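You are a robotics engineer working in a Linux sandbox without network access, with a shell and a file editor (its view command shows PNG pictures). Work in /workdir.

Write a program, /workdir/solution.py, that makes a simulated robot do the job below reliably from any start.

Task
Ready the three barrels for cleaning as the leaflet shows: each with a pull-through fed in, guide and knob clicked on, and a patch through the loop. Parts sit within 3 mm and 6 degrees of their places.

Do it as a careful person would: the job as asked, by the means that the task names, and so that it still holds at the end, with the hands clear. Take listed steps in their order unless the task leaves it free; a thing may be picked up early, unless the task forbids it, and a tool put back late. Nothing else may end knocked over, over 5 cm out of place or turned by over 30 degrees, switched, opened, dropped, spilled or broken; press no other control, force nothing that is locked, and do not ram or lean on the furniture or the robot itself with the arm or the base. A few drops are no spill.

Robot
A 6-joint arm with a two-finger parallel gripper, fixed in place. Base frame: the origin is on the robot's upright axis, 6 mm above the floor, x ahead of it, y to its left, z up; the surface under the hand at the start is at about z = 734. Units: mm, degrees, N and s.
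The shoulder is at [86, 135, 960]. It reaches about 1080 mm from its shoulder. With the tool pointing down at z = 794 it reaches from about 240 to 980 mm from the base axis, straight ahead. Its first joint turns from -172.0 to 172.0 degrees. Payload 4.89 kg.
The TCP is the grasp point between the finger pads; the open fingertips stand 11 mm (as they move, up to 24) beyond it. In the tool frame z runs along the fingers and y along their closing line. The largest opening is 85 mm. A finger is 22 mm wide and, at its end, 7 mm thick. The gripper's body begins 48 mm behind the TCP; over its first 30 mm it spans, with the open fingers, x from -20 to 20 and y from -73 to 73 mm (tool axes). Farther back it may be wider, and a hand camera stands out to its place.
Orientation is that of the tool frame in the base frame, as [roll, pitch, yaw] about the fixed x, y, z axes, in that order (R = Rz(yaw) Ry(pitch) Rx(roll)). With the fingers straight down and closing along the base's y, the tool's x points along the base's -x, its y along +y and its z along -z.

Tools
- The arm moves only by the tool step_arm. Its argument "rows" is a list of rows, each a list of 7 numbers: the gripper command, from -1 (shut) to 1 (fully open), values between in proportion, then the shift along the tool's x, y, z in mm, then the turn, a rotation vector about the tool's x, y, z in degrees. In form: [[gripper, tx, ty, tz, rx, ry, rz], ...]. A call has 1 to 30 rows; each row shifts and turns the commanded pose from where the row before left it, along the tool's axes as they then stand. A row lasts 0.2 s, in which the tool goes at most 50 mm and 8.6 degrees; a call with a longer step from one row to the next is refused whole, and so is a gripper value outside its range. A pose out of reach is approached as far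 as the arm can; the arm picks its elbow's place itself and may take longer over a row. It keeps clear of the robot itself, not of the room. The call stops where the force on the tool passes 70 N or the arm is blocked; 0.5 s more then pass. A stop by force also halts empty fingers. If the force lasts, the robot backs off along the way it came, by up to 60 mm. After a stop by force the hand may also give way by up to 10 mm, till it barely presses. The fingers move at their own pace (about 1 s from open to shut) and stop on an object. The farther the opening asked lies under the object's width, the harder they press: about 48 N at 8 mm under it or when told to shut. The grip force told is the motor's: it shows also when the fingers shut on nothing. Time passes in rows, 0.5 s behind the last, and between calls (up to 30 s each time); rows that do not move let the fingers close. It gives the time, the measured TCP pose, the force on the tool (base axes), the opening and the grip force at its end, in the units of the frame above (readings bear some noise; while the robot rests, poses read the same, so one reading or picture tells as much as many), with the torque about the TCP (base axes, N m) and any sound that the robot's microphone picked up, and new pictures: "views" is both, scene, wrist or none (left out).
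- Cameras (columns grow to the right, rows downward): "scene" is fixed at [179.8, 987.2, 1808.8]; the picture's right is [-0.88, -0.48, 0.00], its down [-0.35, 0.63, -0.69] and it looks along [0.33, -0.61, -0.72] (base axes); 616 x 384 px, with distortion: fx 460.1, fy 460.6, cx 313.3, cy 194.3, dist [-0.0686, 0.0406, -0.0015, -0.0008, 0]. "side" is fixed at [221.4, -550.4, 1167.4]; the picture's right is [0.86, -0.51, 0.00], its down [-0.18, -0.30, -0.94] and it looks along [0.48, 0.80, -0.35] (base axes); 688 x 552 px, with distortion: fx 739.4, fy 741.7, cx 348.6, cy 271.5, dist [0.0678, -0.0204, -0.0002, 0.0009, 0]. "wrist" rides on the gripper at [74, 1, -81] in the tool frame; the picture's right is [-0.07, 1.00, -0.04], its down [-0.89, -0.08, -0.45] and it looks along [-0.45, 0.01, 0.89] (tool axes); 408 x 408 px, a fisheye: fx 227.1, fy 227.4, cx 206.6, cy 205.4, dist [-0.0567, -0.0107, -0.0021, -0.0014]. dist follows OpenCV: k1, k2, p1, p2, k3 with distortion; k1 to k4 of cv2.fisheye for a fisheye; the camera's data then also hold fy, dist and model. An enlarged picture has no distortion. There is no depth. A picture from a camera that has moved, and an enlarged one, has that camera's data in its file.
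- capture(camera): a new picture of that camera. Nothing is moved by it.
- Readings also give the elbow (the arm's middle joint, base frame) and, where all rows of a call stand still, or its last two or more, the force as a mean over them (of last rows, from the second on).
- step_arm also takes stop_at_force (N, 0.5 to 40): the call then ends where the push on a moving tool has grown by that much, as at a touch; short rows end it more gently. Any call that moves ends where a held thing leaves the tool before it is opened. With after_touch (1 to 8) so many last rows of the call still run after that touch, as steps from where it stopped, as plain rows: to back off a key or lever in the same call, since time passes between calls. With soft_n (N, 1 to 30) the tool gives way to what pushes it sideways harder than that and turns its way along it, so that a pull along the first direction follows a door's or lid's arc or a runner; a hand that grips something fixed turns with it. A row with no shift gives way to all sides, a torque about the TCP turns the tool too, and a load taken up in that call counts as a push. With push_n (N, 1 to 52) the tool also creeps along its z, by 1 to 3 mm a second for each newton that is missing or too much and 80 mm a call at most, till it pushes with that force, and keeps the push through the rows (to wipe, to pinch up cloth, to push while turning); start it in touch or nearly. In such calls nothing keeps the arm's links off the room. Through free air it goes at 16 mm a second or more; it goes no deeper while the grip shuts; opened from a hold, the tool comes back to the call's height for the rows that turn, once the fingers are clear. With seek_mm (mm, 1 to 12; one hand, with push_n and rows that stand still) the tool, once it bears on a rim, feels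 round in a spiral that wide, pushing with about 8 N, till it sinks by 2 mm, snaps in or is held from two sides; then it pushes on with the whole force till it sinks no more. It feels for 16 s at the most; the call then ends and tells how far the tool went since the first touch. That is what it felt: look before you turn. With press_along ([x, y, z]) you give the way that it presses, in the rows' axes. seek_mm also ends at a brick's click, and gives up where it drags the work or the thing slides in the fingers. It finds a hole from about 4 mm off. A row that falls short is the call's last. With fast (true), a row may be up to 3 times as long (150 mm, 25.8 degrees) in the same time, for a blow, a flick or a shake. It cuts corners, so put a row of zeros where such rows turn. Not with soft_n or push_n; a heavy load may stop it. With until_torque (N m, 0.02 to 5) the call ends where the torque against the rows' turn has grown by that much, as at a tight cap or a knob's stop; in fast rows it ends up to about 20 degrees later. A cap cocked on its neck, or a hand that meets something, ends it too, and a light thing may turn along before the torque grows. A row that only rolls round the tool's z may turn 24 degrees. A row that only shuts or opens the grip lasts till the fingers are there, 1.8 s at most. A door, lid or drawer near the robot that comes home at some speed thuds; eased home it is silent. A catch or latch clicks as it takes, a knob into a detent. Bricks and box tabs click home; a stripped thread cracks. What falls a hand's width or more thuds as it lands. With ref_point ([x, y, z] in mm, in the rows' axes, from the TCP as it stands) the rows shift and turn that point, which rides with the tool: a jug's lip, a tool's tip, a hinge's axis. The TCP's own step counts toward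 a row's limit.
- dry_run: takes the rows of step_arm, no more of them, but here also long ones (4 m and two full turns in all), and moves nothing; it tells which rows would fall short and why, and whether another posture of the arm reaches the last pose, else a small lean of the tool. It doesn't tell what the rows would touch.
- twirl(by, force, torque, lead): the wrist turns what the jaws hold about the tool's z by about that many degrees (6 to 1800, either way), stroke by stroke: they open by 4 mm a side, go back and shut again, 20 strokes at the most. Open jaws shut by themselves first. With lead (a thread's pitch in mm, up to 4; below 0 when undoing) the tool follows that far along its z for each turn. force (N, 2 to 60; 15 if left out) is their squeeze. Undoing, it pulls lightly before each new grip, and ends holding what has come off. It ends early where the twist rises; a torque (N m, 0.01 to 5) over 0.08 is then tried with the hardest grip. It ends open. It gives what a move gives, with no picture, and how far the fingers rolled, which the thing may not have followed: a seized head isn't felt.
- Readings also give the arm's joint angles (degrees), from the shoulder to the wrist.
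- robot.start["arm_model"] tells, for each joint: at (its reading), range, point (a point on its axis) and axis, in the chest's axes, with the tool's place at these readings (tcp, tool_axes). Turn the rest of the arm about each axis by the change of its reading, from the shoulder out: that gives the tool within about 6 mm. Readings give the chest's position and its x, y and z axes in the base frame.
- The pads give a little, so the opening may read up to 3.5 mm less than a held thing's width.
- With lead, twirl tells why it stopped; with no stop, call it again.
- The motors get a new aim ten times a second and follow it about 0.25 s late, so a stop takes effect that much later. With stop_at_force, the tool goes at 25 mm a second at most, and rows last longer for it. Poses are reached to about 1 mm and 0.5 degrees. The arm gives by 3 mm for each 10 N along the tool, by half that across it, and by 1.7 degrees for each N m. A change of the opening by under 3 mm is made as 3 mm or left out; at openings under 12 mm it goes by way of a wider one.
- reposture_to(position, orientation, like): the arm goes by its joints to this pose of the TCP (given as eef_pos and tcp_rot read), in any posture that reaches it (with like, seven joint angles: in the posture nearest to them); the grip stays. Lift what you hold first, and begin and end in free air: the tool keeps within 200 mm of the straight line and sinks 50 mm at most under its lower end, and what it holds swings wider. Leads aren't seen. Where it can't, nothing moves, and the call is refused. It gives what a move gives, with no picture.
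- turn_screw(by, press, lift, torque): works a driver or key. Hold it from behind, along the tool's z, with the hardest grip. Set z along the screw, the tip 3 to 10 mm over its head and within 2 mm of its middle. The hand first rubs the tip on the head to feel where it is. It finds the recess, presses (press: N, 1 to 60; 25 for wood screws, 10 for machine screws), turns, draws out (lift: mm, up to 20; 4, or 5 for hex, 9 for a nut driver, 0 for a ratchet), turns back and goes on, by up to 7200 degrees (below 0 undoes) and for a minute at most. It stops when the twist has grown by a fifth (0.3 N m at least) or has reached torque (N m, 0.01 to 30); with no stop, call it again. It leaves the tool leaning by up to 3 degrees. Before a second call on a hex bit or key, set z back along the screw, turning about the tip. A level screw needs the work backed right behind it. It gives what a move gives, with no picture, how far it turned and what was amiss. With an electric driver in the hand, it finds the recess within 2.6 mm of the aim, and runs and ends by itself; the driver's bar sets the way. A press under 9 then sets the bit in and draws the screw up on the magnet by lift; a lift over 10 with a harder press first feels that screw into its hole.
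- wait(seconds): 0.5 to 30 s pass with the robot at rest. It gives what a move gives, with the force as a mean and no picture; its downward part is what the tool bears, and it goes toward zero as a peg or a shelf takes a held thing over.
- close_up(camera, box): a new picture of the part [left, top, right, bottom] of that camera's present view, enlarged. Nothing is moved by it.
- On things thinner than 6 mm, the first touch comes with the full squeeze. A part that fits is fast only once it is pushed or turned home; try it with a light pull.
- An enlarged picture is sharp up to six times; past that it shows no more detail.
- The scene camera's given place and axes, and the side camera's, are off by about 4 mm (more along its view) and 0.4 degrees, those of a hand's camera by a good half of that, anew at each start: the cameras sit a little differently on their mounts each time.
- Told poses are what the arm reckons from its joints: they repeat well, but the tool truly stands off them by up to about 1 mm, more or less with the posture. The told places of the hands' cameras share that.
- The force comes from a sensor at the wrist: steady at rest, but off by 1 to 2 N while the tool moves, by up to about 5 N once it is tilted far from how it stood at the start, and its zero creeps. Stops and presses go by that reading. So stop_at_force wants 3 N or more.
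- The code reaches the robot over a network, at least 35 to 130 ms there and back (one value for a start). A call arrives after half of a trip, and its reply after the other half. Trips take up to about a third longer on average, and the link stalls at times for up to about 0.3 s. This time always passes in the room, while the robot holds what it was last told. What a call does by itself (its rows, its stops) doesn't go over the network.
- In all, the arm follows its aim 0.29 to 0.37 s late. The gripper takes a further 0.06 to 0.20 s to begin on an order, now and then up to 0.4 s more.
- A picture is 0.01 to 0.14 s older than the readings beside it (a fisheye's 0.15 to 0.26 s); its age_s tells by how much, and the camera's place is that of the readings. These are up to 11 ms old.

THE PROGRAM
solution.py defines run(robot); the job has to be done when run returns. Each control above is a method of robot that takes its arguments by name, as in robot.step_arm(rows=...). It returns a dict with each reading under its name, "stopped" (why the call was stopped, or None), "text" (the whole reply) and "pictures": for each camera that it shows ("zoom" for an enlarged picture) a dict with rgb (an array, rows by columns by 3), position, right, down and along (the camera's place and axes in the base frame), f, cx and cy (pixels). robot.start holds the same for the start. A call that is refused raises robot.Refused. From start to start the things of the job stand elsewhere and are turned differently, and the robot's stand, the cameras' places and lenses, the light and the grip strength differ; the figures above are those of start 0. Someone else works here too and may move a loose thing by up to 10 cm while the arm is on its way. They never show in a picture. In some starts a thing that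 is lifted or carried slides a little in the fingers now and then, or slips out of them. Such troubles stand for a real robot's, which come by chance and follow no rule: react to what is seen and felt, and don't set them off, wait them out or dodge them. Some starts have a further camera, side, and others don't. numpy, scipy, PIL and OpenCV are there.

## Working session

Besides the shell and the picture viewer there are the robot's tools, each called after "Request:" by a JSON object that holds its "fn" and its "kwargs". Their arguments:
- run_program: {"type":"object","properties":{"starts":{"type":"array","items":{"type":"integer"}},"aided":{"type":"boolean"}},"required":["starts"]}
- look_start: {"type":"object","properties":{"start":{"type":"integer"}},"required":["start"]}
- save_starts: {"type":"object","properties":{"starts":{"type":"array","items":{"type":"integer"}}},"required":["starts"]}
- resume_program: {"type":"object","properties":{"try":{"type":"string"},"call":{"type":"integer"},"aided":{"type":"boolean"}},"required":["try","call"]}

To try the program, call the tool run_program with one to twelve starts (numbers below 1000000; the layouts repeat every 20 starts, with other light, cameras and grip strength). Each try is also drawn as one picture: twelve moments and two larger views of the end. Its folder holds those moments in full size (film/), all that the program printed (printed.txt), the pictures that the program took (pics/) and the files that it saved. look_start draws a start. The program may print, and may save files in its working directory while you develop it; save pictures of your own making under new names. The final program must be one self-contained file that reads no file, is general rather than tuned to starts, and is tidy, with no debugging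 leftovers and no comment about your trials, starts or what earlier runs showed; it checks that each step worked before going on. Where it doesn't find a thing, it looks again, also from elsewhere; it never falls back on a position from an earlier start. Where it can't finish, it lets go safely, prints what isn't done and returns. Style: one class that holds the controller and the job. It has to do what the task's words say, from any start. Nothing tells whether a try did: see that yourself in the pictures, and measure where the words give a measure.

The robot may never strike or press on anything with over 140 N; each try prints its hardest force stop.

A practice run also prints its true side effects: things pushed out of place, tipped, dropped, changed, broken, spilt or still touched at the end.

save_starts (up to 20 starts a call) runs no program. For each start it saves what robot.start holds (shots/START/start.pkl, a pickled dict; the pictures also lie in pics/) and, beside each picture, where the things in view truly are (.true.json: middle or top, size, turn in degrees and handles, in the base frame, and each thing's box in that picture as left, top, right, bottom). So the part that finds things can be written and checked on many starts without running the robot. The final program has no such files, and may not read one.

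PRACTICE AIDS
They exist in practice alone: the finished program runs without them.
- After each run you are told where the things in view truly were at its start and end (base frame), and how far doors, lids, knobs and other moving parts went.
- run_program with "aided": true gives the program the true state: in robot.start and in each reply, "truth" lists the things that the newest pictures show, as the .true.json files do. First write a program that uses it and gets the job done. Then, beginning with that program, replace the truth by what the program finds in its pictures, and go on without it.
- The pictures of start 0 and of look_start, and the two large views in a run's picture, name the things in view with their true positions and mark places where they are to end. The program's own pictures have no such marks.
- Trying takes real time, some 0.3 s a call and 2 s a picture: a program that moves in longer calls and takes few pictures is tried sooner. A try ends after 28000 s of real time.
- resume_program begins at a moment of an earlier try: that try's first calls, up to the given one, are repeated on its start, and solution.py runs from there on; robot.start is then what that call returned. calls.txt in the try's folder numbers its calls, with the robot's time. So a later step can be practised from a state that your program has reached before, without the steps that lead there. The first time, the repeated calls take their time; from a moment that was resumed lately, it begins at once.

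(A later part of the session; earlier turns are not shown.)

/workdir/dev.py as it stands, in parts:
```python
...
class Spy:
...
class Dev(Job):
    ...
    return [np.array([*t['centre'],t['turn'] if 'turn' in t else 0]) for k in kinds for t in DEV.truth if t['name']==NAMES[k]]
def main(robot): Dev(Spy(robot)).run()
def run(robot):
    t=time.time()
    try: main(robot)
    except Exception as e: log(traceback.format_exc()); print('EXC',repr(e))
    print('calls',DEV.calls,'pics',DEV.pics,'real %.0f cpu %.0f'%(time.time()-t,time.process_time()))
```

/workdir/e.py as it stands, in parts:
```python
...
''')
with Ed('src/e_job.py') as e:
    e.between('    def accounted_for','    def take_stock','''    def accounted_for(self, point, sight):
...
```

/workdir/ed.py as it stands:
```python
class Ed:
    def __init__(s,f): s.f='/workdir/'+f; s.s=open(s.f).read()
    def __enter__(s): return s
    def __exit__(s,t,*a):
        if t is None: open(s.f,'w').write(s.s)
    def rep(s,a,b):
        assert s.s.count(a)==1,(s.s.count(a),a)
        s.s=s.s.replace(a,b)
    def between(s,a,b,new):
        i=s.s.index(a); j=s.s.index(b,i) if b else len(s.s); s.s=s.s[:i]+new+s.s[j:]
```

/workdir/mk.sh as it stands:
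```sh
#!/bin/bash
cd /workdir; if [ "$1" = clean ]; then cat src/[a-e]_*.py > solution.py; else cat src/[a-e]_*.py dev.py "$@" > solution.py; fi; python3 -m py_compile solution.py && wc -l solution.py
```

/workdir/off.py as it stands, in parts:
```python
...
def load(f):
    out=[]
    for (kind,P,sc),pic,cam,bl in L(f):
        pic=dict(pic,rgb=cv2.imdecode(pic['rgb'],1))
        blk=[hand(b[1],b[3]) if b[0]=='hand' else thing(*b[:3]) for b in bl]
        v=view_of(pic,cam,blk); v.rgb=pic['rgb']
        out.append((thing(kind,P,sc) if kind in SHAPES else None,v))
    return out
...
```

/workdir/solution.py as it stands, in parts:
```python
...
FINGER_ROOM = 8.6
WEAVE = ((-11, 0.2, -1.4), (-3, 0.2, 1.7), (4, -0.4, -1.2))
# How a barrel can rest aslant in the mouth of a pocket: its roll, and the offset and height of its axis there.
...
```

```bash
cd /workdir && cat > e1.py <<'E'
from ed import Ed
with Ed('src/e_job.py') as e:
    e.rep("(4, -0.4, -1.2))","(3, -0.4, -0.6))")
with Ed('dev.py') as e:
    e.rep("def main(robot): Dev(Spy(robot)).run()\n","""def main(robot):
    s=Dev(Spy(robot)); s.run(); final(s)
def final(s):
    T=[t for c in ('scene','wrist') for t in s.robot.capture(camera=c).get('truth') or []]; pickle.dump((T,s.scale),open('final.pkl','wb'))
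""")
E
python3 e1.py; ./mk.sh; cat runs/045_start50/printed.txt | cut -c1-300; ls runs/045_start50 | grep -v '^d[0-9]\|^state'
```

```text
1582 solution.py
calls 715 pics 259 real 1087 cpu 81
calls.txt
film
film.png
log.txt
moves.txt
pics
printed.txt
solution.py
```

Request:
{"fn": "run_program", "kwargs": {"starts": [60,61,62,63,64,65,66,67,68,69,73,78], "aided": true}}

```text
start 60: the program ran to its end; ended at 1351 s after 839 calls; force stops 0; side effects: none; picture: runs/046_start60/film.png
truly, at the start (base frame, mm): cleaning stand middle [753.0, 162.0, 758.0], turned -103.0 degrees; pistol barrel middle [667.0, 471.0, 757.0], turned -86.0 degrees; pull-through middle [557.0, 161.0, 757.0], turned 1.0 degrees; rolled patch middle [569.0, -37.0, 768.0], turned -85.0 degrees; pistol barrel middle [710.0, 472.0, 757.0], turned -92.0 degrees; pull-through middle [585.0, 161.0, 757.0], turned -179.0 degrees; rolled patch middle [588.0, -95.0, 768.0], turned 24.0 degrees; pistol barrel middle [772.0, 492.0, 757.0], turned -84.0 degrees; pull-through middle [616.0, 162.0, 757.0], turned 1.0 degrees; rolled patch middle [611.0, -145.0, 768.0], turned 24.0 degrees; bore guide middle [657.0, -105.0, 753.0], turned -81.0 degrees; pull knob middle [578.0, 479.0, 754.0], turned 124.0 degrees; bore guide middle [707.0, -97.0, 753.0], turned -81.0 degrees; pull knob middle [570.0, 423.0, 754.0], turned 170.0 degrees; bore guide middle [757.0, -89.0, 753.0], turned -81.0 degrees; pull knob middle [561.0, 366.0, 754.0], turned 170.0 degrees
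truly, at the end (base frame, mm): cleaning stand middle [753.0, 162.0, 758.0], turned -103.0 degrees; pistol barrel middle [807.0, 168.0, 774.0], turned -103.0 degrees; pull-through middle [801.0, 143.0, 777.0], turned -12.0 degrees; rolled patch middle [771.0, 9.0, 779.0], turned -84.0 degrees; pistol barrel middle [757.0, 179.0, 774.0], turned -103.0 degrees; pull-through middle [752.0, 155.0, 777.0], turned 167.0 degrees; rolled patch middle [671.0, 32.0, 779.0], turned 19.0 degrees; pistol barrel middle [706.0, 190.0, 774.0], turned -103.0 degrees; pull-through middle [701.0, 165.0, 777.0], turned -13.0 degrees; rolled patch middle [721.0, 20.0, 779.0], turned 22.0 degrees; bore guide middle [784.0, 70.0, 779.0], turned 168.0 degrees; pull knob middle [736.0, 315.0, 777.0], turned 146.0 degrees; bore guide middle [735.0, 81.0, 779.0], turned -85.0 degrees; pull knob middle [786.0, 305.0, 777.0], turned 37.0 degrees; bore guide middle [684.0, 92.0, 779.0], turned -14.0 degrees; pull knob middle [836.0, 293.0, 777.0], turned 152.0 degrees
82 stopped in row 2: the held thing left the tool; the commanded pose is now the measured one
134 stopped in row 2: the held thing left the tool; the commanded pose is now the measured one
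745 stopped in row 4: the held thing left the tool; the commanded pose is now the measured one
calls 839 pics 317 real 1408 cpu 133

start 61: the program ran to its end; ended at 1054 s after 674 calls; force stops 0; side effects: none; picture: runs/046_start61/film.png
truly, at the start (base frame, mm): cleaning stand middle [815.0, 237.0, 762.0], turned -90.0 degrees; pistol barrel middle [763.0, 555.0, 761.0], turned -98.0 degrees; pull-through middle [655.0, 202.0, 761.0], turned 2.0 degrees; rolled patch middle [643.0, 11.0, 771.0], turned -120.0 degrees; pistol barrel middle [812.0, 548.0, 761.0], turned -98.0 degrees; pull-through middle [684.0, 203.0, 761.0], turned 2.0 degrees; rolled patch middle [641.0, -27.0, 771.0], turned -168.0 degrees; pistol barrel middle [861.0, 541.0, 761.0], turned -98.0 degrees; pull-through middle [712.0, 204.0, 761.0], turned 2.0 degrees; rolled patch middle [643.0, -67.0, 771.0], turned 56.0 degrees; bore guide middle [734.0, -115.0, 756.0], turned 120.0 degrees; pull knob middle [622.0, 560.0, 757.0], turned 179.0 degrees; bore guide middle [781.0, -88.0, 756.0], turned 120.0 degrees; pull knob middle [621.0, 516.0, 757.0], turned 179.0 degrees; bore guide middle [829.0, -60.0, 756.0], turned 120.0 degrees; pull knob middle [620.0, 433.0, 757.0], turned 179.0 degrees
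truly, at the end (base frame, mm): cleaning stand middle [815.0, 237.0, 762.0], turned -90.0 degrees; pistol barrel middle [865.0, 253.0, 777.0], turned -90.0 degrees; pull-through middle [865.0, 228.0, 780.0], turned 0.0 degrees; rolled patch middle [815.0, 98.0, 782.0], turned -124.0 degrees; pistol barrel middle [816.0, 254.0, 777.0], turned -90.0 degrees; pull-through middle [816.0, 230.0, 780.0], turned 1.0 degrees; rolled patch middle [865.0, 98.0, 782.0], turned -168.0 degrees; pistol barrel middle [766.0, 254.0, 777.0], turned -90.0 degrees; pull-through middle [766.0, 230.0, 780.0], turned 0.0 degrees; rolled patch middle [766.0, 98.0, 782.0], turned 51.0 degrees; bore guide middle [865.0, 157.0, 782.0], turned -101.0 degrees; pull knob middle [767.0, 378.0, 780.0], turned 85.0 degrees; bore guide middle [815.0, 157.0, 782.0], turned -64.0 degrees; pull knob middle [816.0, 378.0, 780.0], turned 121.0 degrees; bore guide middle [765.0, 157.0, 782.0], turned -64.0 degrees; pull knob middle [866.0, 376.0, 780.0], turned 28.0 degrees
calls 674 pics 249 real 930 cpu 74

start 62: the program ran to its end; ended at 1104 s after 690 calls; force stops 0; side effects: none; picture: runs/046_start62/film.png
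truly, at the start (base frame, mm): cleaning stand middle [841.0, 234.0, 756.0], turned -91.0 degrees; pistol barrel middle [811.0, 560.0, 755.0], turned -92.0 degrees; pull-through middle [663.0, 246.0, 756.0], turned -179.0 degrees; rolled patch middle [708.0, -11.0, 767.0], turned -132.0 degrees; pistol barrel middle [872.0, 544.0, 755.0], turned -88.0 degrees; pull-through middle [696.0, 247.0, 756.0], turned 1.0 degrees; rolled patch middle [709.0, -35.0, 767.0], turned 89.0 degrees; pistol barrel middle [923.0, 557.0, 755.0], turned -92.0 degrees; pull-through middle [729.0, 247.0, 756.0], turned 1.0 degrees; rolled patch middle [726.0, -96.0, 767.0], turned -158.0 degrees; bore guide middle [659.0, 584.0, 749.0], turned -168.0 degrees; pull knob middle [798.0, -38.0, 752.0], turned 18.0 degrees; bore guide middle [670.0, 529.0, 749.0], turned -168.0 degrees; pull knob middle [855.0, -29.0, 752.0], turned 100.0 degrees; bore guide middle [681.0, 474.0, 749.0], turned -168.0 degrees; pull knob middle [912.0, -21.0, 752.0], turned 100.0 degrees
truly, at the end (base frame, mm): cleaning stand middle [841.0, 234.0, 756.0], turned -91.0 degrees; pistol barrel middle [897.0, 251.0, 773.0], turned -91.0 degrees; pull-through middle [896.0, 223.0, 777.0], turned -1.0 degrees; rolled patch middle [893.0, 76.0, 779.0], turned -133.0 degrees; pistol barrel middle [841.0, 253.0, 773.0], turned -91.0 degrees; pull-through middle [840.0, 225.0, 777.0], turned -1.0 degrees; rolled patch middle [837.0, 77.0, 779.0], turned 86.0 degrees; pistol barrel middle [785.0, 253.0, 773.0], turned -91.0 degrees; pull-through middle [785.0, 225.0, 777.0], turned 0.0 degrees; rolled patch middle [781.0, 77.0, 779.0], turned -160.0 degrees; bore guide middle [783.0, 144.0, 779.0], turned -135.0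 degrees; pull knob middle [900.0, 389.0, 777.0], turned -1.0 degrees; bore guide middle [839.0, 144.0, 779.0], turned -90.0 degrees; pull knob middle [844.0, 392.0, 777.0], turned 166.0 degrees; bore guide middle [895.0, 142.0, 779.0], turned -37.0 degrees; pull knob middle [788.0, 391.0, 777.0], turned 137.0 degrees
calls 690 pics 251 real 1157 cpu 72

start 63: the program ran to its end; ended at 1068 s after 729 calls; force stops 0; side effects: none; picture: runs/046_start63/film.png
truly, at the start (base frame, mm): cleaning stand middle [792.0, 230.0, 766.0], turned -79.0 degrees; pistol barrel middle [688.0, 510.0, 764.0], turned -76.0 degrees; pull-through middle [606.0, 156.0, 765.0], turned 2.0 degrees; rolled patch middle [697.0, -60.0, 775.0], turned 39.0 degrees; pistol barrel middle [735.0, 522.0, 764.0], turned -76.0 degrees; pull-through middle [635.0, 157.0, 765.0], turned 2.0 degrees; rolled patch middle [698.0, -84.0, 775.0], turned 176.0 degrees; pistol barrel middle [783.0, 533.0, 764.0], turned -76.0 degrees; pull-through middle [663.0, 158.0, 765.0], turned 2.0 degrees; rolled patch middle [695.0, -141.0, 775.0], turned -44.0 degrees; bore guide middle [813.0, -119.0, 761.0], turned 83.0 degrees; pull knob middle [611.0, 551.0, 762.0], turned -177.0 degrees; bore guide middle [866.0, -105.0, 760.0], turned -81.0 degrees; pull knob middle [614.0, 488.0, 762.0], turned -177.0 degrees; bore guide middle [920.0, -96.0, 760.0], turned -81.0 degrees; pull knob middle [617.0, 426.0, 762.0], turned -177.0 degrees
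truly, at the end (base frame, mm): cleaning stand middle [792.0, 230.0, 766.0], turned -79.0 degrees; pistol barrel middle [838.0, 256.0, 780.0], turned -79.0 degrees; pull-through middle [842.0, 232.0, 784.0], turned -170.0 degrees; rolled patch middle [868.0, 106.0, 785.0], turned 41.0 degrees; pistol barrel middle [789.0, 247.0, 780.0], turned -79.0 degrees; pull-through middle [793.0, 224.0, 784.0], turned 12.0 degrees; rolled patch middle [818.0, 96.0, 785.0], turned 173.0 degrees; pistol barrel middle [742.0, 237.0, 780.0], turned -79.0 degrees; pull-through middle [746.0, 215.0, 784.0], turned 12.0 degrees; rolled patch middle [771.0, 86.0, 785.0], turned -45.0 degrees; bore guide middle [856.0, 163.0, 786.0], turned -87.0 degrees; pull knob middle [718.0, 357.0, 783.0], turned 156.0 degrees; bore guide middle [808.0, 154.0, 786.0], turned -98.0 degrees; pull knob middle [764.0, 367.0, 783.0], turned 169.0 degrees; bore guide middle [760.0, 144.0, 786.0], turned -32.0 degrees; pull knob middle [814.0, 375.0, 783.0], turned -169.0 degrees
calls 729 pics 262 real 1156 cpu 76

start 64: the program ran to its end; ended at 1035 s after 693 calls; force stops 0; side effects: none; picture: runs/046_start64/film.png
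truly, at the start (base frame, mm): cleaning stand middle [860.0, 193.0, 761.0], turned -82.0 degrees; pistol barrel middle [827.0, 490.0, 760.0], turned -75.0 degrees; pull-through middle [683.0, 161.0, 761.0], turned 176.0 degrees; rolled patch middle [705.0, -62.0, 771.0], turned -66.0 degrees; pistol barrel middle [874.0, 503.0, 760.0], turned -75.0 degrees; pull-through middle [711.0, 159.0, 761.0], turned 176.0 degrees; rolled patch middle [662.0, -109.0, 771.0], turned 178.0 degrees; pistol barrel middle [921.0, 515.0, 760.0], turned -75.0 degrees; pull-through middle [740.0, 157.0, 761.0], turned -4.0 degrees; rolled patch middle [692.0, -125.0, 771.0], turned 16.0 degrees; bore guide middle [708.0, 616.0, 757.0], turned 8.0 degrees; pull knob middle [777.0, -114.0, 758.0], turned 124.0 degrees; bore guide middle [716.0, 562.0, 757.0], turned 6.0 degrees; pull knob middle [828.0, -81.0, 758.0], turned 124.0 degrees; bore guide middle [723.0, 509.0, 757.0], turned 8.0 degrees; pull knob middle [878.0, -48.0, 758.0], turned 124.0 degrees
truly, at the end (base frame, mm): cleaning stand middle [860.0, 193.0, 761.0], turned -82.0 degrees; pistol barrel middle [905.0, 214.0, 776.0], turned -83.0 degrees; pull-through middle [909.0, 191.0, 780.0], turned -173.0 degrees; rolled patch middle [829.0, 51.0, 781.0], turned -66.0 degrees; pistol barrel middle [858.0, 208.0, 776.0], turned -83.0 degrees; pull-through middle [862.0, 184.0, 780.0], turned -173.0 degrees; rolled patch middle [925.0, 64.0, 781.0], turned 179.0 degrees; pistol barrel middle [810.0, 202.0, 776.0], turned -82.0 degrees; pull-through middle [812.0, 179.0, 780.0], turned 8.0 degrees; rolled patch middle [877.0, 58.0, 781.0], turned 17.0 degrees; bore guide middle [822.0, 108.0, 781.0], turned -78.0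 degrees; pull knob middle [890.0, 334.0, 779.0], turned 25.0 degrees; bore guide middle [870.0, 115.0, 781.0], turned -72.0 degrees; pull knob middle [843.0, 327.0, 779.0], turned 103.0 degrees; bore guide middle [917.0, 121.0, 781.0], turned -29.0 degrees; pull knob middle [793.0, 322.0, 779.0], turned 171.0 degrees
calls 693 pics 251 real 1082 cpu 75

start 65: the program ran to its end; ended at 1175 s after 772 calls; force stops 0; side effects: none; picture: runs/046_start65/film.png
truly, at the start (base frame, mm): cleaning stand middle [843.0, 253.0, 774.0], turned -83.0 degrees; pistol barrel middle [801.0, 574.0, 773.0], turned -88.0 degrees; pull-through middle [657.0, 264.0, 774.0], turned -177.0 degrees; rolled patch middle [666.0, 67.0, 785.0], turned 42.0 degrees; pistol barrel middle [855.0, 575.0, 773.0], turned -88.0 degrees; pull-through middle [690.0, 265.0, 774.0], turned 3.0 degrees; rolled patch middle [648.0, 8.0, 785.0], turned 19.0 degrees; pistol barrel middle [910.0, 577.0, 773.0], turned -88.0 degrees; pull-through middle [721.0, 267.0, 774.0], turned 3.0 degrees; rolled patch middle [663.0, -34.0, 785.0], turned -168.0 degrees; bore guide middle [751.0, -86.0, 769.0], turned -76.0 degrees; pull knob middle [685.0, 611.0, 769.0], turned -1.0 degrees; bore guide middle [682.0, 498.0, 769.0], turned -157.0 degrees; pull knob middle [684.0, 555.0, 769.0], turned -1.0 degrees; bore guide middle [848.0, -43.0, 769.0], turned -56.0 degrees; pull knob middle [800.0, -65.0, 769.0], turned 115.0 degrees
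truly, at the end (base frame, mm): cleaning stand middle [843.0, 253.0, 774.0], turned -83.0 degrees; pistol barrel middle [894.0, 278.0, 791.0], turned -83.0 degrees; pull-through middle [897.0, 252.0, 795.0], turned -174.0 degrees; rolled patch middle [806.0, 96.0, 796.0], turned 43.0 degrees; pistol barrel middle [841.0, 271.0, 791.0], turned -83.0 degrees; pull-through middle [844.0, 246.0, 795.0], turned 7.0 degrees; rolled patch middle [914.0, 108.0, 796.0], turned 21.0 degrees; pistol barrel middle [787.0, 265.0, 791.0], turned -83.0 degrees; pull-through middle [790.0, 239.0, 795.0], turned 7.0 degrees; rolled patch middle [861.0, 102.0, 796.0], turned -167.0 degrees; bore guide middle [907.0, 173.0, 796.0], turned -27.0 degrees; pull knob middle [826.0, 407.0, 794.0], turned 75.0 degrees; bore guide middle [799.0, 160.0, 796.0], turned 6.0 degrees; pull knob middle [878.0, 413.0, 794.0], turned 48.0 degrees; bore guide middle [853.0, 167.0, 796.0], turned -137.0 degrees; pull knob middle [771.0, 400.0, 794.0], turned 171.0 degrees
303 the pull-through does not go into the bore
397 the pull-through does not go into the bore
calls 772 pics 278 real 1206 cpu 77

start 66: the program ran to its end; ended at 1054 s after 690 calls; force stops 0; side effects: none; picture: runs/046_start66/film.png
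truly, at the start (base frame, mm): cleaning stand middle [841.0, 208.0, 757.0], turned -92.0 degrees; pistol barrel middle [739.0, 524.0, 756.0], turned -87.0 degrees; pull-through middle [654.0, 209.0, 756.0], turned 3.0 degrees; rolled patch middle [695.0, -40.0, 768.0], turned -76.0 degrees; pistol barrel middle [794.0, 527.0, 756.0], turned -87.0 degrees; pull-through middle [685.0, 211.0, 756.0], turned 3.0 degrees; rolled patch middle [712.0, -111.0, 768.0], turned 2.0 degrees; pistol barrel middle [849.0, 530.0, 756.0], turned -87.0 degrees; pull-through middle [717.0, 213.0, 756.0], turned 3.0 degrees; rolled patch middle [724.0, -159.0, 768.0], turned -23.0 degrees; bore guide middle [615.0, 558.0, 751.0], turned -175.0 degrees; pull knob middle [836.0, -28.0, 751.0], turned -79.0 degrees; bore guide middle [621.0, 509.0, 751.0], turned -173.0 degrees; pull knob middle [892.0, -16.0, 751.0], turned -79.0 degrees; bore guide middle [627.0, 459.0, 751.0], turned -172.0 degrees; pull knob middle [949.0, -4.0, 751.0], turned -79.0 degrees
truly, at the end (base frame, mm): cleaning stand middle [841.0, 208.0, 757.0], turned -92.0 degrees; pistol barrel middle [897.0, 224.0, 774.0], turned -92.0 degrees; pull-through middle [896.0, 198.0, 778.0], turned -1.0 degrees; rolled patch middle [890.0, 53.0, 779.0], turned -75.0 degrees; pistol barrel middle [842.0, 227.0, 774.0], turned -92.0 degrees; pull-through middle [841.0, 200.0, 778.0], turned -2.0 degrees; rolled patch middle [836.0, 55.0, 779.0], turned 2.0 degrees; pistol barrel middle [787.0, 229.0, 774.0], turned -92.0 degrees; pull-through middle [786.0, 202.0, 778.0], turned -2.0 degrees; rolled patch middle [781.0, 56.0, 779.0], turned -21.0 degrees; bore guide middle [783.0, 122.0, 780.0], turned -151.0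 degrees; pull knob middle [902.0, 361.0, 777.0], turned 147.0 degrees; bore guide middle [838.0, 120.0, 780.0], turned -121.0 degrees; pull knob middle [848.0, 364.0, 777.0], turned 145.0 degrees; bore guide middle [893.0, 118.0, 780.0], turned -158.0 degrees; pull knob middle [793.0, 365.0, 777.0], turned 154.0 degrees
calls 690 pics 251 real 1118 cpu 73

start 67: the program ran to its end; ended at 1038 s after 676 calls; force stops 0; side effects: none; picture: runs/046_start67/film.png
truly, at the start (base frame, mm): cleaning stand middle [792.0, 200.0, 767.0], turned -98.0 degrees; pistol barrel middle [693.0, 515.0, 766.0], turned -101.0 degrees; pull-through middle [570.0, 216.0, 766.0], turned 173.0 degrees; rolled patch middle [569.0, -43.0, 777.0], turned 18.0 degrees; pistol barrel middle [743.0, 505.0, 766.0], turned -101.0 degrees; pull-through middle [599.0, 212.0, 766.0], turned 173.0 degrees; rolled patch middle [551.0, -58.0, 777.0], turned -71.0 degrees; pistol barrel middle [793.0, 495.0, 766.0], turned -101.0 degrees; pull-through middle [629.0, 209.0, 766.0], turned -7.0 degrees; rolled patch middle [549.0, -98.0, 777.0], turned 18.0 degrees; bore guide middle [734.0, -80.0, 761.0], turned -87.0 degrees; pull knob middle [610.0, 576.0, 762.0], turned 180.0 degrees; bore guide middle [788.0, -77.0, 761.0], turned -87.0 degrees; pull knob middle [611.0, 519.0, 763.0], turned 68.0 degrees; bore guide middle [842.0, -74.0, 761.0], turned -87.0 degrees; pull knob middle [612.0, 462.0, 763.0], turned 179.0 degrees
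truly, at the end (base frame, mm): cleaning stand middle [792.0, 200.0, 767.0], turned -98.0 degrees; pistol barrel middle [844.0, 209.0, 782.0], turned -98.0 degrees; pull-through middle [841.0, 185.0, 786.0], turned 172.0 degrees; rolled patch middle [720.0, 66.0, 788.0], turned 20.0 degrees; pistol barrel middle [794.0, 217.0, 782.0], turned -99.0 degrees; pull-through middle [790.0, 191.0, 786.0], turned 171.0 degrees; rolled patch middle [822.0, 50.0, 788.0], turned -72.0 degrees; pistol barrel middle [744.0, 225.0, 782.0], turned -98.0 degrees; pull-through middle [740.0, 201.0, 786.0], turned -7.0 degrees; rolled patch middle [771.0, 58.0, 788.0], turned 18.0 degrees; bore guide middle [830.0, 111.0, 788.0], turned -66.0 degrees; pull knob middle [762.0, 352.0, 785.0], turned 42.0 degrees; bore guide middle [779.0, 118.0, 788.0], turned -162.0 degrees; pull knob middle [813.0, 342.0, 785.0], turned 150.0 degrees; bore guide middle [730.0, 126.0, 788.0], turned -122.0 degrees; pull knob middle [861.0, 336.0, 785.0], turned 139.0 degrees
calls 676 pics 249 real 1093 cpu 72

start 68: the program ran to its end; ended at 1111 s after 706 calls; force stops 0; side effects: none; picture: runs/046_start68/film.png
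truly, at the start (base frame, mm): cleaning stand middle [837.0, 245.0, 769.0], turned -86.0 degrees; pistol barrel middle [794.0, 541.0, 767.0], turned -93.0 degrees; pull-through middle [645.0, 253.0, 768.0], turned -174.0 degrees; rolled patch middle [792.0, -31.0, 778.0], turned 31.0 degrees; pistol barrel middle [844.0, 538.0, 767.0], turned -93.0 degrees; pull-through middle [675.0, 256.0, 768.0], turned 6.0 degrees; rolled patch middle [739.0, -58.0, 778.0], turned 137.0 degrees; pistol barrel middle [894.0, 536.0, 767.0], turned -93.0 degrees; pull-through middle [704.0, 259.0, 768.0], turned 6.0 degrees; rolled patch middle [746.0, -87.0, 778.0], turned 83.0 degrees; bore guide middle [859.0, 4.0, 763.0], turned -96.0 degrees; pull knob middle [641.0, 576.0, 764.0], turned -167.0 degrees; bore guide middle [916.0, 24.0, 763.0], turned -95.0 degrees; pull knob middle [652.0, 519.0, 764.0], turned -162.0 degrees; bore guide middle [968.0, -7.0, 763.0], turned 24.0 degrees; pull knob middle [669.0, 451.0, 764.0], turned -167.0 degrees
truly, at the end (base frame, mm): cleaning stand middle [837.0, 245.0, 769.0], turned -86.0 degrees; pistol barrel middle [886.0, 265.0, 784.0], turned -86.0 degrees; pull-through middle [888.0, 241.0, 787.0], turned -177.0 degrees; rolled patch middle [797.0, 102.0, 789.0], turned 90.0 degrees; pistol barrel middle [836.0, 262.0, 784.0], turned -86.0 degrees; pull-through middle [838.0, 237.0, 787.0], turned 5.0 degrees; rolled patch middle [896.0, 109.0, 789.0], turned 136.0 degrees; pistol barrel middle [786.0, 258.0, 784.0], turned -86.0 degrees; pull-through middle [788.0, 233.0, 787.0], turned 5.0 degrees; rolled patch middle [848.0, 105.0, 789.0], turned 80.0 degrees; bore guide middle [893.0, 169.0, 789.0], turned -52.0 degrees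; pull knob middle [777.0, 382.0, 787.0], turned 169.0 degrees; bore guide middle [843.0, 165.0, 789.0], turned -100.0 degrees; pull knob middle [826.0, 386.0, 787.0], turned 172.0 degrees; bore guide middle [792.0, 161.0, 789.0], turned 1.0 degrees; pull knob middle [877.0, 389.0, 787.0], turned 29.0 degrees
calls 706 pics 254 real 1155 cpu 76

start 69: the program ran to its end; ended at 1046 s after 663 calls; force stops 0; side effects: none; picture: runs/046_start69/film.png
truly, at the start (base frame, mm): cleaning stand middle [847.0, 223.0, 769.0], turned -84.0 degrees; pistol barrel middle [772.0, 581.0, 768.0], turned -80.0 degrees; pull-through middle [670.0, 235.0, 768.0], turned -180.0 degrees; rolled patch middle [736.0, 39.0, 778.0], turned 114.0 degrees; pistol barrel middle [820.0, 589.0, 768.0], turned -80.0 degrees; pull-through middle [699.0, 235.0, 768.0], turned 0.0 degrees; rolled patch middle [726.0, 16.0, 778.0], turned -121.0 degrees; pistol barrel middle [869.0, 598.0, 768.0], turned -80.0 degrees; pull-through middle [728.0, 235.0, 768.0], turned 0.0 degrees; rolled patch middle [709.0, -19.0, 778.0], turned 80.0 degrees; bore guide middle [816.0, -22.0, 763.0], turned -86.0 degrees; pull knob middle [687.0, 563.0, 765.0], turned -2.0 degrees; bore guide middle [871.0, -8.0, 763.0], turned -82.0 degrees; pull knob middle [684.0, 503.0, 765.0], turned -2.0 degrees; bore guide middle [926.0, 0.0, 763.0], turned -82.0 degrees; pull knob middle [682.0, 442.0, 765.0], turned -2.0 degrees
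truly, at the end (base frame, mm): cleaning stand middle [847.0, 230.0, 769.0], turned -84.0 degrees; pistol barrel middle [895.0, 251.0, 784.0], turned -84.0 degrees; pull-through middle [897.0, 228.0, 787.0], turned -175.0 degrees; rolled patch middle [736.0, 39.0, 778.0], turned 114.0 degrees; pistol barrel middle [846.0, 247.0, 784.0], turned -84.0 degrees; pull-through middle [849.0, 222.0, 787.0], turned 7.0 degrees; rolled patch middle [862.0, 92.0, 789.0], turned -123.0 degrees; pistol barrel middle [865.0, 113.0, 775.0], turned 50.0 degrees; pull-through middle [728.0, 235.0, 768.0], turned 0.0 degrees; rolled patch middle [910.0, 97.0, 789.0], turned 80.0 degrees; bore guide middle [904.0, 156.0, 789.0], turned -73.0 degrees; pull knob middle [687.0, 563.0, 765.0], turned -2.0 degrees; bore guide middle [856.0, 151.0, 789.0], turned -174.0 degrees; pull knob middle [833.0, 369.0, 787.0], turned 20.0 degrees; bore guide middle [802.0, 140.0, 767.0], turned 170.0 degrees; pull knob middle [883.0, 374.0, 787.0], turned 25.0 degrees
214 stopped in row 18: the held thing left the tool; the commanded pose is now the measured one
244 stopped in row 10: the held thing left the tool; the commanded pose is now the measured one
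254 the fingers met something on their way
268 the fingers met something on their way
278 the guide lies where it cannot be gripped
287 the guide lies where it cannot be gripped
295 the guide lies where it cannot be gripped
328 the fingers met something on their way
342 the fingers met something on their way
348 the guide lies where it cannot be gripped
357 the guide lies where it cannot be gripped
366 the guide lies where it cannot be gripped
Not done: guide in 1 of the 3 lanes.
Not done: pull-through in 1 of the 3 lanes.
Not done: knob in 1 of the 3 lanes.
Not done: patch in 1 of the 3 lanes.
calls 663 pics 248 real 1071 cpu 90

start 73: the program ran to its end; ended at 1117 s after 734 calls; force stops 0; side effects: none; picture: runs/046_start73/film.png
truly, at the start (base frame, mm): cleaning stand middle [766.0, 329.0, 755.0], turned -80.0 degrees; pistol barrel middle [717.0, 631.0, 754.0], turned -83.0 degrees; pull-through middle [573.0, 312.0, 754.0], turned 0.0 degrees; rolled patch middle [683.0, 30.0, 765.0], turned -69.0 degrees; pistol barrel middle [770.0, 637.0, 754.0], turned -83.0 degrees; pull-through middle [604.0, 312.0, 754.0], turned 0.0 degrees; rolled patch middle [669.0, -32.0, 765.0], turned -46.0 degrees; pistol barrel middle [823.0, 644.0, 754.0], turned -83.0 degrees; pull-through middle [633.0, 311.0, 754.0], turned 180.0 degrees; rolled patch middle [628.0, -71.0, 765.0], turned -16.0 degrees; bore guide middle [778.0, 81.0, 750.0], turned -96.0 degrees; pull knob middle [579.0, 653.0, 749.0], turned -175.0 degrees; bore guide middle [831.0, 75.0, 750.0], turned -96.0 degrees; pull knob middle [584.0, 593.0, 749.0], turned -175.0 degrees; bore guide middle [884.0, 69.0, 750.0], turned -96.0 degrees; pull knob middle [590.0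, 532.0, 749.0], turned -175.0 degrees
truly, at the end (base frame, mm): cleaning stand middle [766.0, 329.0, 755.0], turned -80.0 degrees; pistol barrel middle [815.0, 356.0, 771.0], turned -80.0 degrees; pull-through middle [820.0, 330.0, 775.0], turned 11.0 degrees; rolled patch middle [740.0, 171.0, 777.0], turned -67.0 degrees; pistol barrel middle [762.0, 346.0, 771.0], turned -80.0 degrees; pull-through middle [767.0, 321.0, 775.0], turned 11.0 degrees; rolled patch middle [792.0, 181.0, 777.0], turned -44.0 degrees; pistol barrel middle [710.0, 337.0, 771.0], turned -80.0 degrees; pull-through middle [715.0, 312.0, 775.0], turned -170.0 degrees; rolled patch middle [845.0, 192.0, 777.0], turned -15.0 degrees; bore guide middle [834.0, 254.0, 777.0], turned -119.0 degrees; pull knob middle [686.0, 468.0, 774.0], turned 161.0 degrees; bore guide middle [781.0, 245.0, 777.0], turned -67.0 degrees; pull knob middle [738.0, 477.0, 774.0], turned 37.0 degrees; bore guide middle [728.0, 235.0, 777.0], turned -121.0 degrees; pull knob middle [792.0, 486.0, 774.0], turned 40.0 degrees
374 the pull-through has slid in the fingers
calls 734 pics 263 real 1160 cpu 75

start 78: the program ran to its end; ended at 1024 s after 679 calls; force stops 0; side effects: none; picture: runs/046_start78/film.png
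truly, at the start (base frame, mm): cleaning stand middle [784.0, 48.0, 764.0], turned -98.0 degrees; pistol barrel middle [750.0, 395.0, 763.0], turned -88.0 degrees; pull-through middle [604.0, 51.0, 764.0], turned -10.0 degrees; rolled patch middle [567.0, -161.0, 774.0], turned -125.0 degrees; pistol barrel middle [798.0, 397.0, 763.0], turned -88.0 degrees; pull-through middle [631.0, 47.0, 764.0], turned 170.0 degrees; rolled patch middle [586.0, -215.0, 774.0], turned -137.0 degrees; pistol barrel middle [846.0, 399.0, 763.0], turned -88.0 degrees; pull-through middle [658.0, 42.0, 764.0], turned 170.0 degrees; rolled patch middle [564.0, -236.0, 774.0], turned 104.0 degrees; bore guide middle [677.0, 429.0, 759.0], turned 168.0 degrees; pull knob middle [767.0, -228.0, 761.0], turned -96.0 degrees; bore guide middle [666.0, 376.0, 759.0], turned 168.0 degrees; pull knob middle [824.0, -229.0, 761.0], turned -96.0 degrees; bore guide middle [654.0, 323.0, 759.0], turned 168.0 degrees; pull knob middle [881.0, -230.0, 761.0], turned -96.0 degrees
truly, at the end (base frame, mm): cleaning stand middle [784.0, 48.0, 764.0], turned -98.0 degrees; pistol barrel middle [834.0, 57.0, 779.0], turned -98.0 degrees; pull-through middle [831.0, 34.0, 782.0], turned -8.0 degrees; rolled patch middle [812.0, -93.0, 784.0], turned -122.0 degrees; pistol barrel middle [787.0, 64.0, 779.0], turned -98.0 degrees; pull-through middle [783.0, 40.0, 782.0], turned 171.0 degrees; rolled patch middle [717.0, -80.0, 784.0], turned -138.0 degrees; pistol barrel middle [739.0, 70.0, 779.0], turned -99.0 degrees; pull-through middle [736.0, 47.0, 782.0], turned 171.0 degrees; rolled patch middle [764.0, -86.0, 784.0], turned 107.0 degrees; bore guide middle [726.0, -22.0, 784.0], turned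 -86.0 degrees; pull knob middle [852.0, 176.0, 782.0], turned 8.0 degrees; bore guide middle [773.0, -29.0, 784.0], turned -46.0 degrees; pull knob middle [805.0, 182.0, 782.0], turned 18.0 degrees; bore guide middle [820.0, -36.0, 784.0], turned -127.0 degrees; pull knob middle [757.0, 189.0, 782.0], turned 21.0 degrees
calls 679 pics 249 real 1118 cpu 75
```

```bash
cd /workdir && awk '$1>=205 && $1<=280' runs/046_start69/log.txt | cut -c1-150; sed -n '/^23[4-9] /p;/^24[0-5] /p' runs/046_start69/moves.txt | cut -c1-125; python3 -c "
import pickle
T,s=pickle.load(open('runs/046_start67/final.pkl','rb')); print(s); [print({k:v for k,v in t.items() if k!='box'}) for t in T[:4]]"
```

```text
205  303 inspect guide [927.6   0.2 761.7] 0.88/2 by [ 0.1 -0.3  1.4] [ 0.  -0.8  0.6] err [ 0.6  0.2 -1.3] d035_ins
205  303  grasp [ 0.9  0.  19. ] tilt 0 j6 -107 room 10.0 open 33 back 0.0 roll -0 -> -0  0.0s
211  312  held 0.71  w 20.8 [-0.3 -0.1  0.3] [-0.   0.1  0.6] err [ 0.5  0.3 -1.3] d036_held
214  319    STOP stopped in row 18: the held thing left the tool; the command of 25 [0.3, 0.0, -0.3]
214  319 MISHAP stopped in row 18: the held thing left the tool; the commanded pose is now the measured one
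215  320 ===== guide -52.9
219  328 inspect guide [848.3  72.4 766.2] 0.87/18 by [13.1  1.8  4.5] [ 0.6 -0.  10.2] err [ 0.3  0.4 -1.8] d037_ins
219  328  grasp [ 0.8  0.  31. ] tilt 44 j6 -0 room 0.6 open 33 back 11.5 roll 0 -> -0  0.5s
232  354  held 0.70  w 19.6 [ 0.6 -0.1  0.4] [ 0.6 -0.  -0.9] err [ 0.1  0.9 -1.6] d038_held
236  360  lane True 0.82 0.54 0.47 0.89 [-0.9  0.1  0. ] [0.  0.  0.2] barrel [-0.7  0. ] d039_lane
238  362  held 0.68  w 19.6 [-0.2  0.2  0.7] [ 0.3  1.4 -0.5] err [ 0.5  1.4 -1.3] d040_held
240  365  held 0.70  w 19.6 [-0.2  0.   0.7] [ 0.2  1.2 -0.2] err [-0.   0.9 -1.2] d041_held
244  371    STOP stopped in row 10: the held thing left the tool; the command of 13 [-0.6, 0.5, 0.3]
244  371 MISHAP stopped in row 10: the held thing left the tool; the commanded pose is now the measured one
245  372 ===== guide -52.9
250  382 inspect guide [803.3 141.5 765.8] 0.77/18 by [-2.7 -2.  -1.7] [ 28.    4.8 -15.8] err [ 0.3  0.5 -1.2] d042_ins
250  382  grasp [-0.9  0.  19. ] tilt 0 j6 -80 room 3.2 open 33 back 0.0 roll -0 -> -0  0.0s
253  389    STOP stopped in row 7: the force on the tool changed by as much a of 10 [-0.3, 0.1, 2.2]
254  390 MISHAP the fingers met something on their way
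255  392 ===== guide -52.9
264  410 inspect guide [803.  141.3 765.9] 0.78/20 by [ 0.2 -0.3  0.1] [-0. -0.  0.] err [-0.   0.3 -1.1] d043_ins
264  410  grasp [-0.9  0.  19. ] tilt 0 j6 -80 room 3.6 open 33 back 0.0 roll -0 -> -0  0.0s
267  416    STOP stopped in row 7: the force on the tool changed by as much a of 10 [0.3, -0.5, 1.2]
268  417 MISHAP the fingers met something on their way
269  418 ===== guide -52.9
278  437 inspect guide [802.8 141.3 766. ] 0.77/20 by [ 0.1 -0.2  0.1] [ 0.   0.1 -0.1] err [-0.2  0.3 -1. ] d044_ins
278  437  grasp [-0.9  0.  19. ] tilt 0 j6 -80 room 3.7 open 33 back 0.0 roll -0 -> -0  0.0s
278  437 MISHAP the guide lies where it cannot be gripped
279  438 ===== guide -52.9
234 [857.6, 53.0, 857.0] [146.7, -30.6, 164.8] F [-0.1, 1.1, 0.5] M [-0.2, -0.1, 0.11] w 19.6 83.3 2 
235 [813.2, 54.1, 861.5] [179.5, -34.3, 95.3] F [0.31, 1.27, 0.58] M [-0.22, 0.0, 0.09] w 19.6 84.0 12 
237 [810.2, 105.6, 860.5] [179.4, -34.7, 95.4] F [0.11, 1.44, 0.91] M [-0.21, -0.03, 0.06] w 19.6 84.0 4 
239 [809.9, 101.2, 813.7] [-179.9, -34.4, 95.0] F [0.0, 1.29, 0.59] M [-0.23, -0.05, 0.12] w 19.6 83.8 8 6
241 [810.1, 106.1, 814.1] [179.2, -34.8, 95.5] F [-0.1, 1.2, 0.8] M [-0.21, -0.06, 0.08] w 19.6 83.9 2 
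242 [810.0, 105.0, 813.9] [179.3, -34.3, 95.4] F [-0.2, 1.3, 0.2] M [-0.2, -0.09, 0.08] w 19.6 83.6 2 
243 [810.3, 106.1, 814.0] [179.9, -34.5, 95.0] F [-0.8, 1.4, 0.5] M [-0.23, -0.15, 0.0] w 19.6 83.9 2 
244 [807.9, 119.7, 812.6] [-179.9, -34.5, 95.5] F [-0.6, 0.5, 0.3] M [-0.21, -0.04, 0.09] w 0.0 61.9 13 6
245 [808.1, 119.4, 813.1] [179.9, -34.5, 95.5] F [0.19, 1.42, 0.68] M [-0.21, -0.03, 0.07] w 0.0 61.8 3 
0.9669141320383786
{'name': 'cleaning stand', 'centre': [792.0, 200.0, 767.0], 'size': [335.0, 144.0, 47.0], 'yaw': -98.0, 'tilt': 0, 'foot_top_z': [743.0, 790.0]}
{'name': 'pistol barrel', 'centre': [844.0, 209.0, 782.0], 'size': [30.0, 20.0, 193.0], 'yaw': -98.0, 'tilt': 90, 'foot_top_z': [767.0, 798.0]}
{'name': 'pull-through', 'centre': [841.0, 185.0, 786.0], 'size': [5.0, 21.0, 301.0], 'yaw': 172.0, 'tilt': 90, 'foot_top_z': [779.0, 793.0]}
{'name': 'rolled patch', 'centre': [720.0, 66.0, 788.0], 'size': [9.0, 9.0, 51.0], 'yaw': 20.0, 'tilt': 0, 'foot_top_z': [762.0, 813.0]}
```

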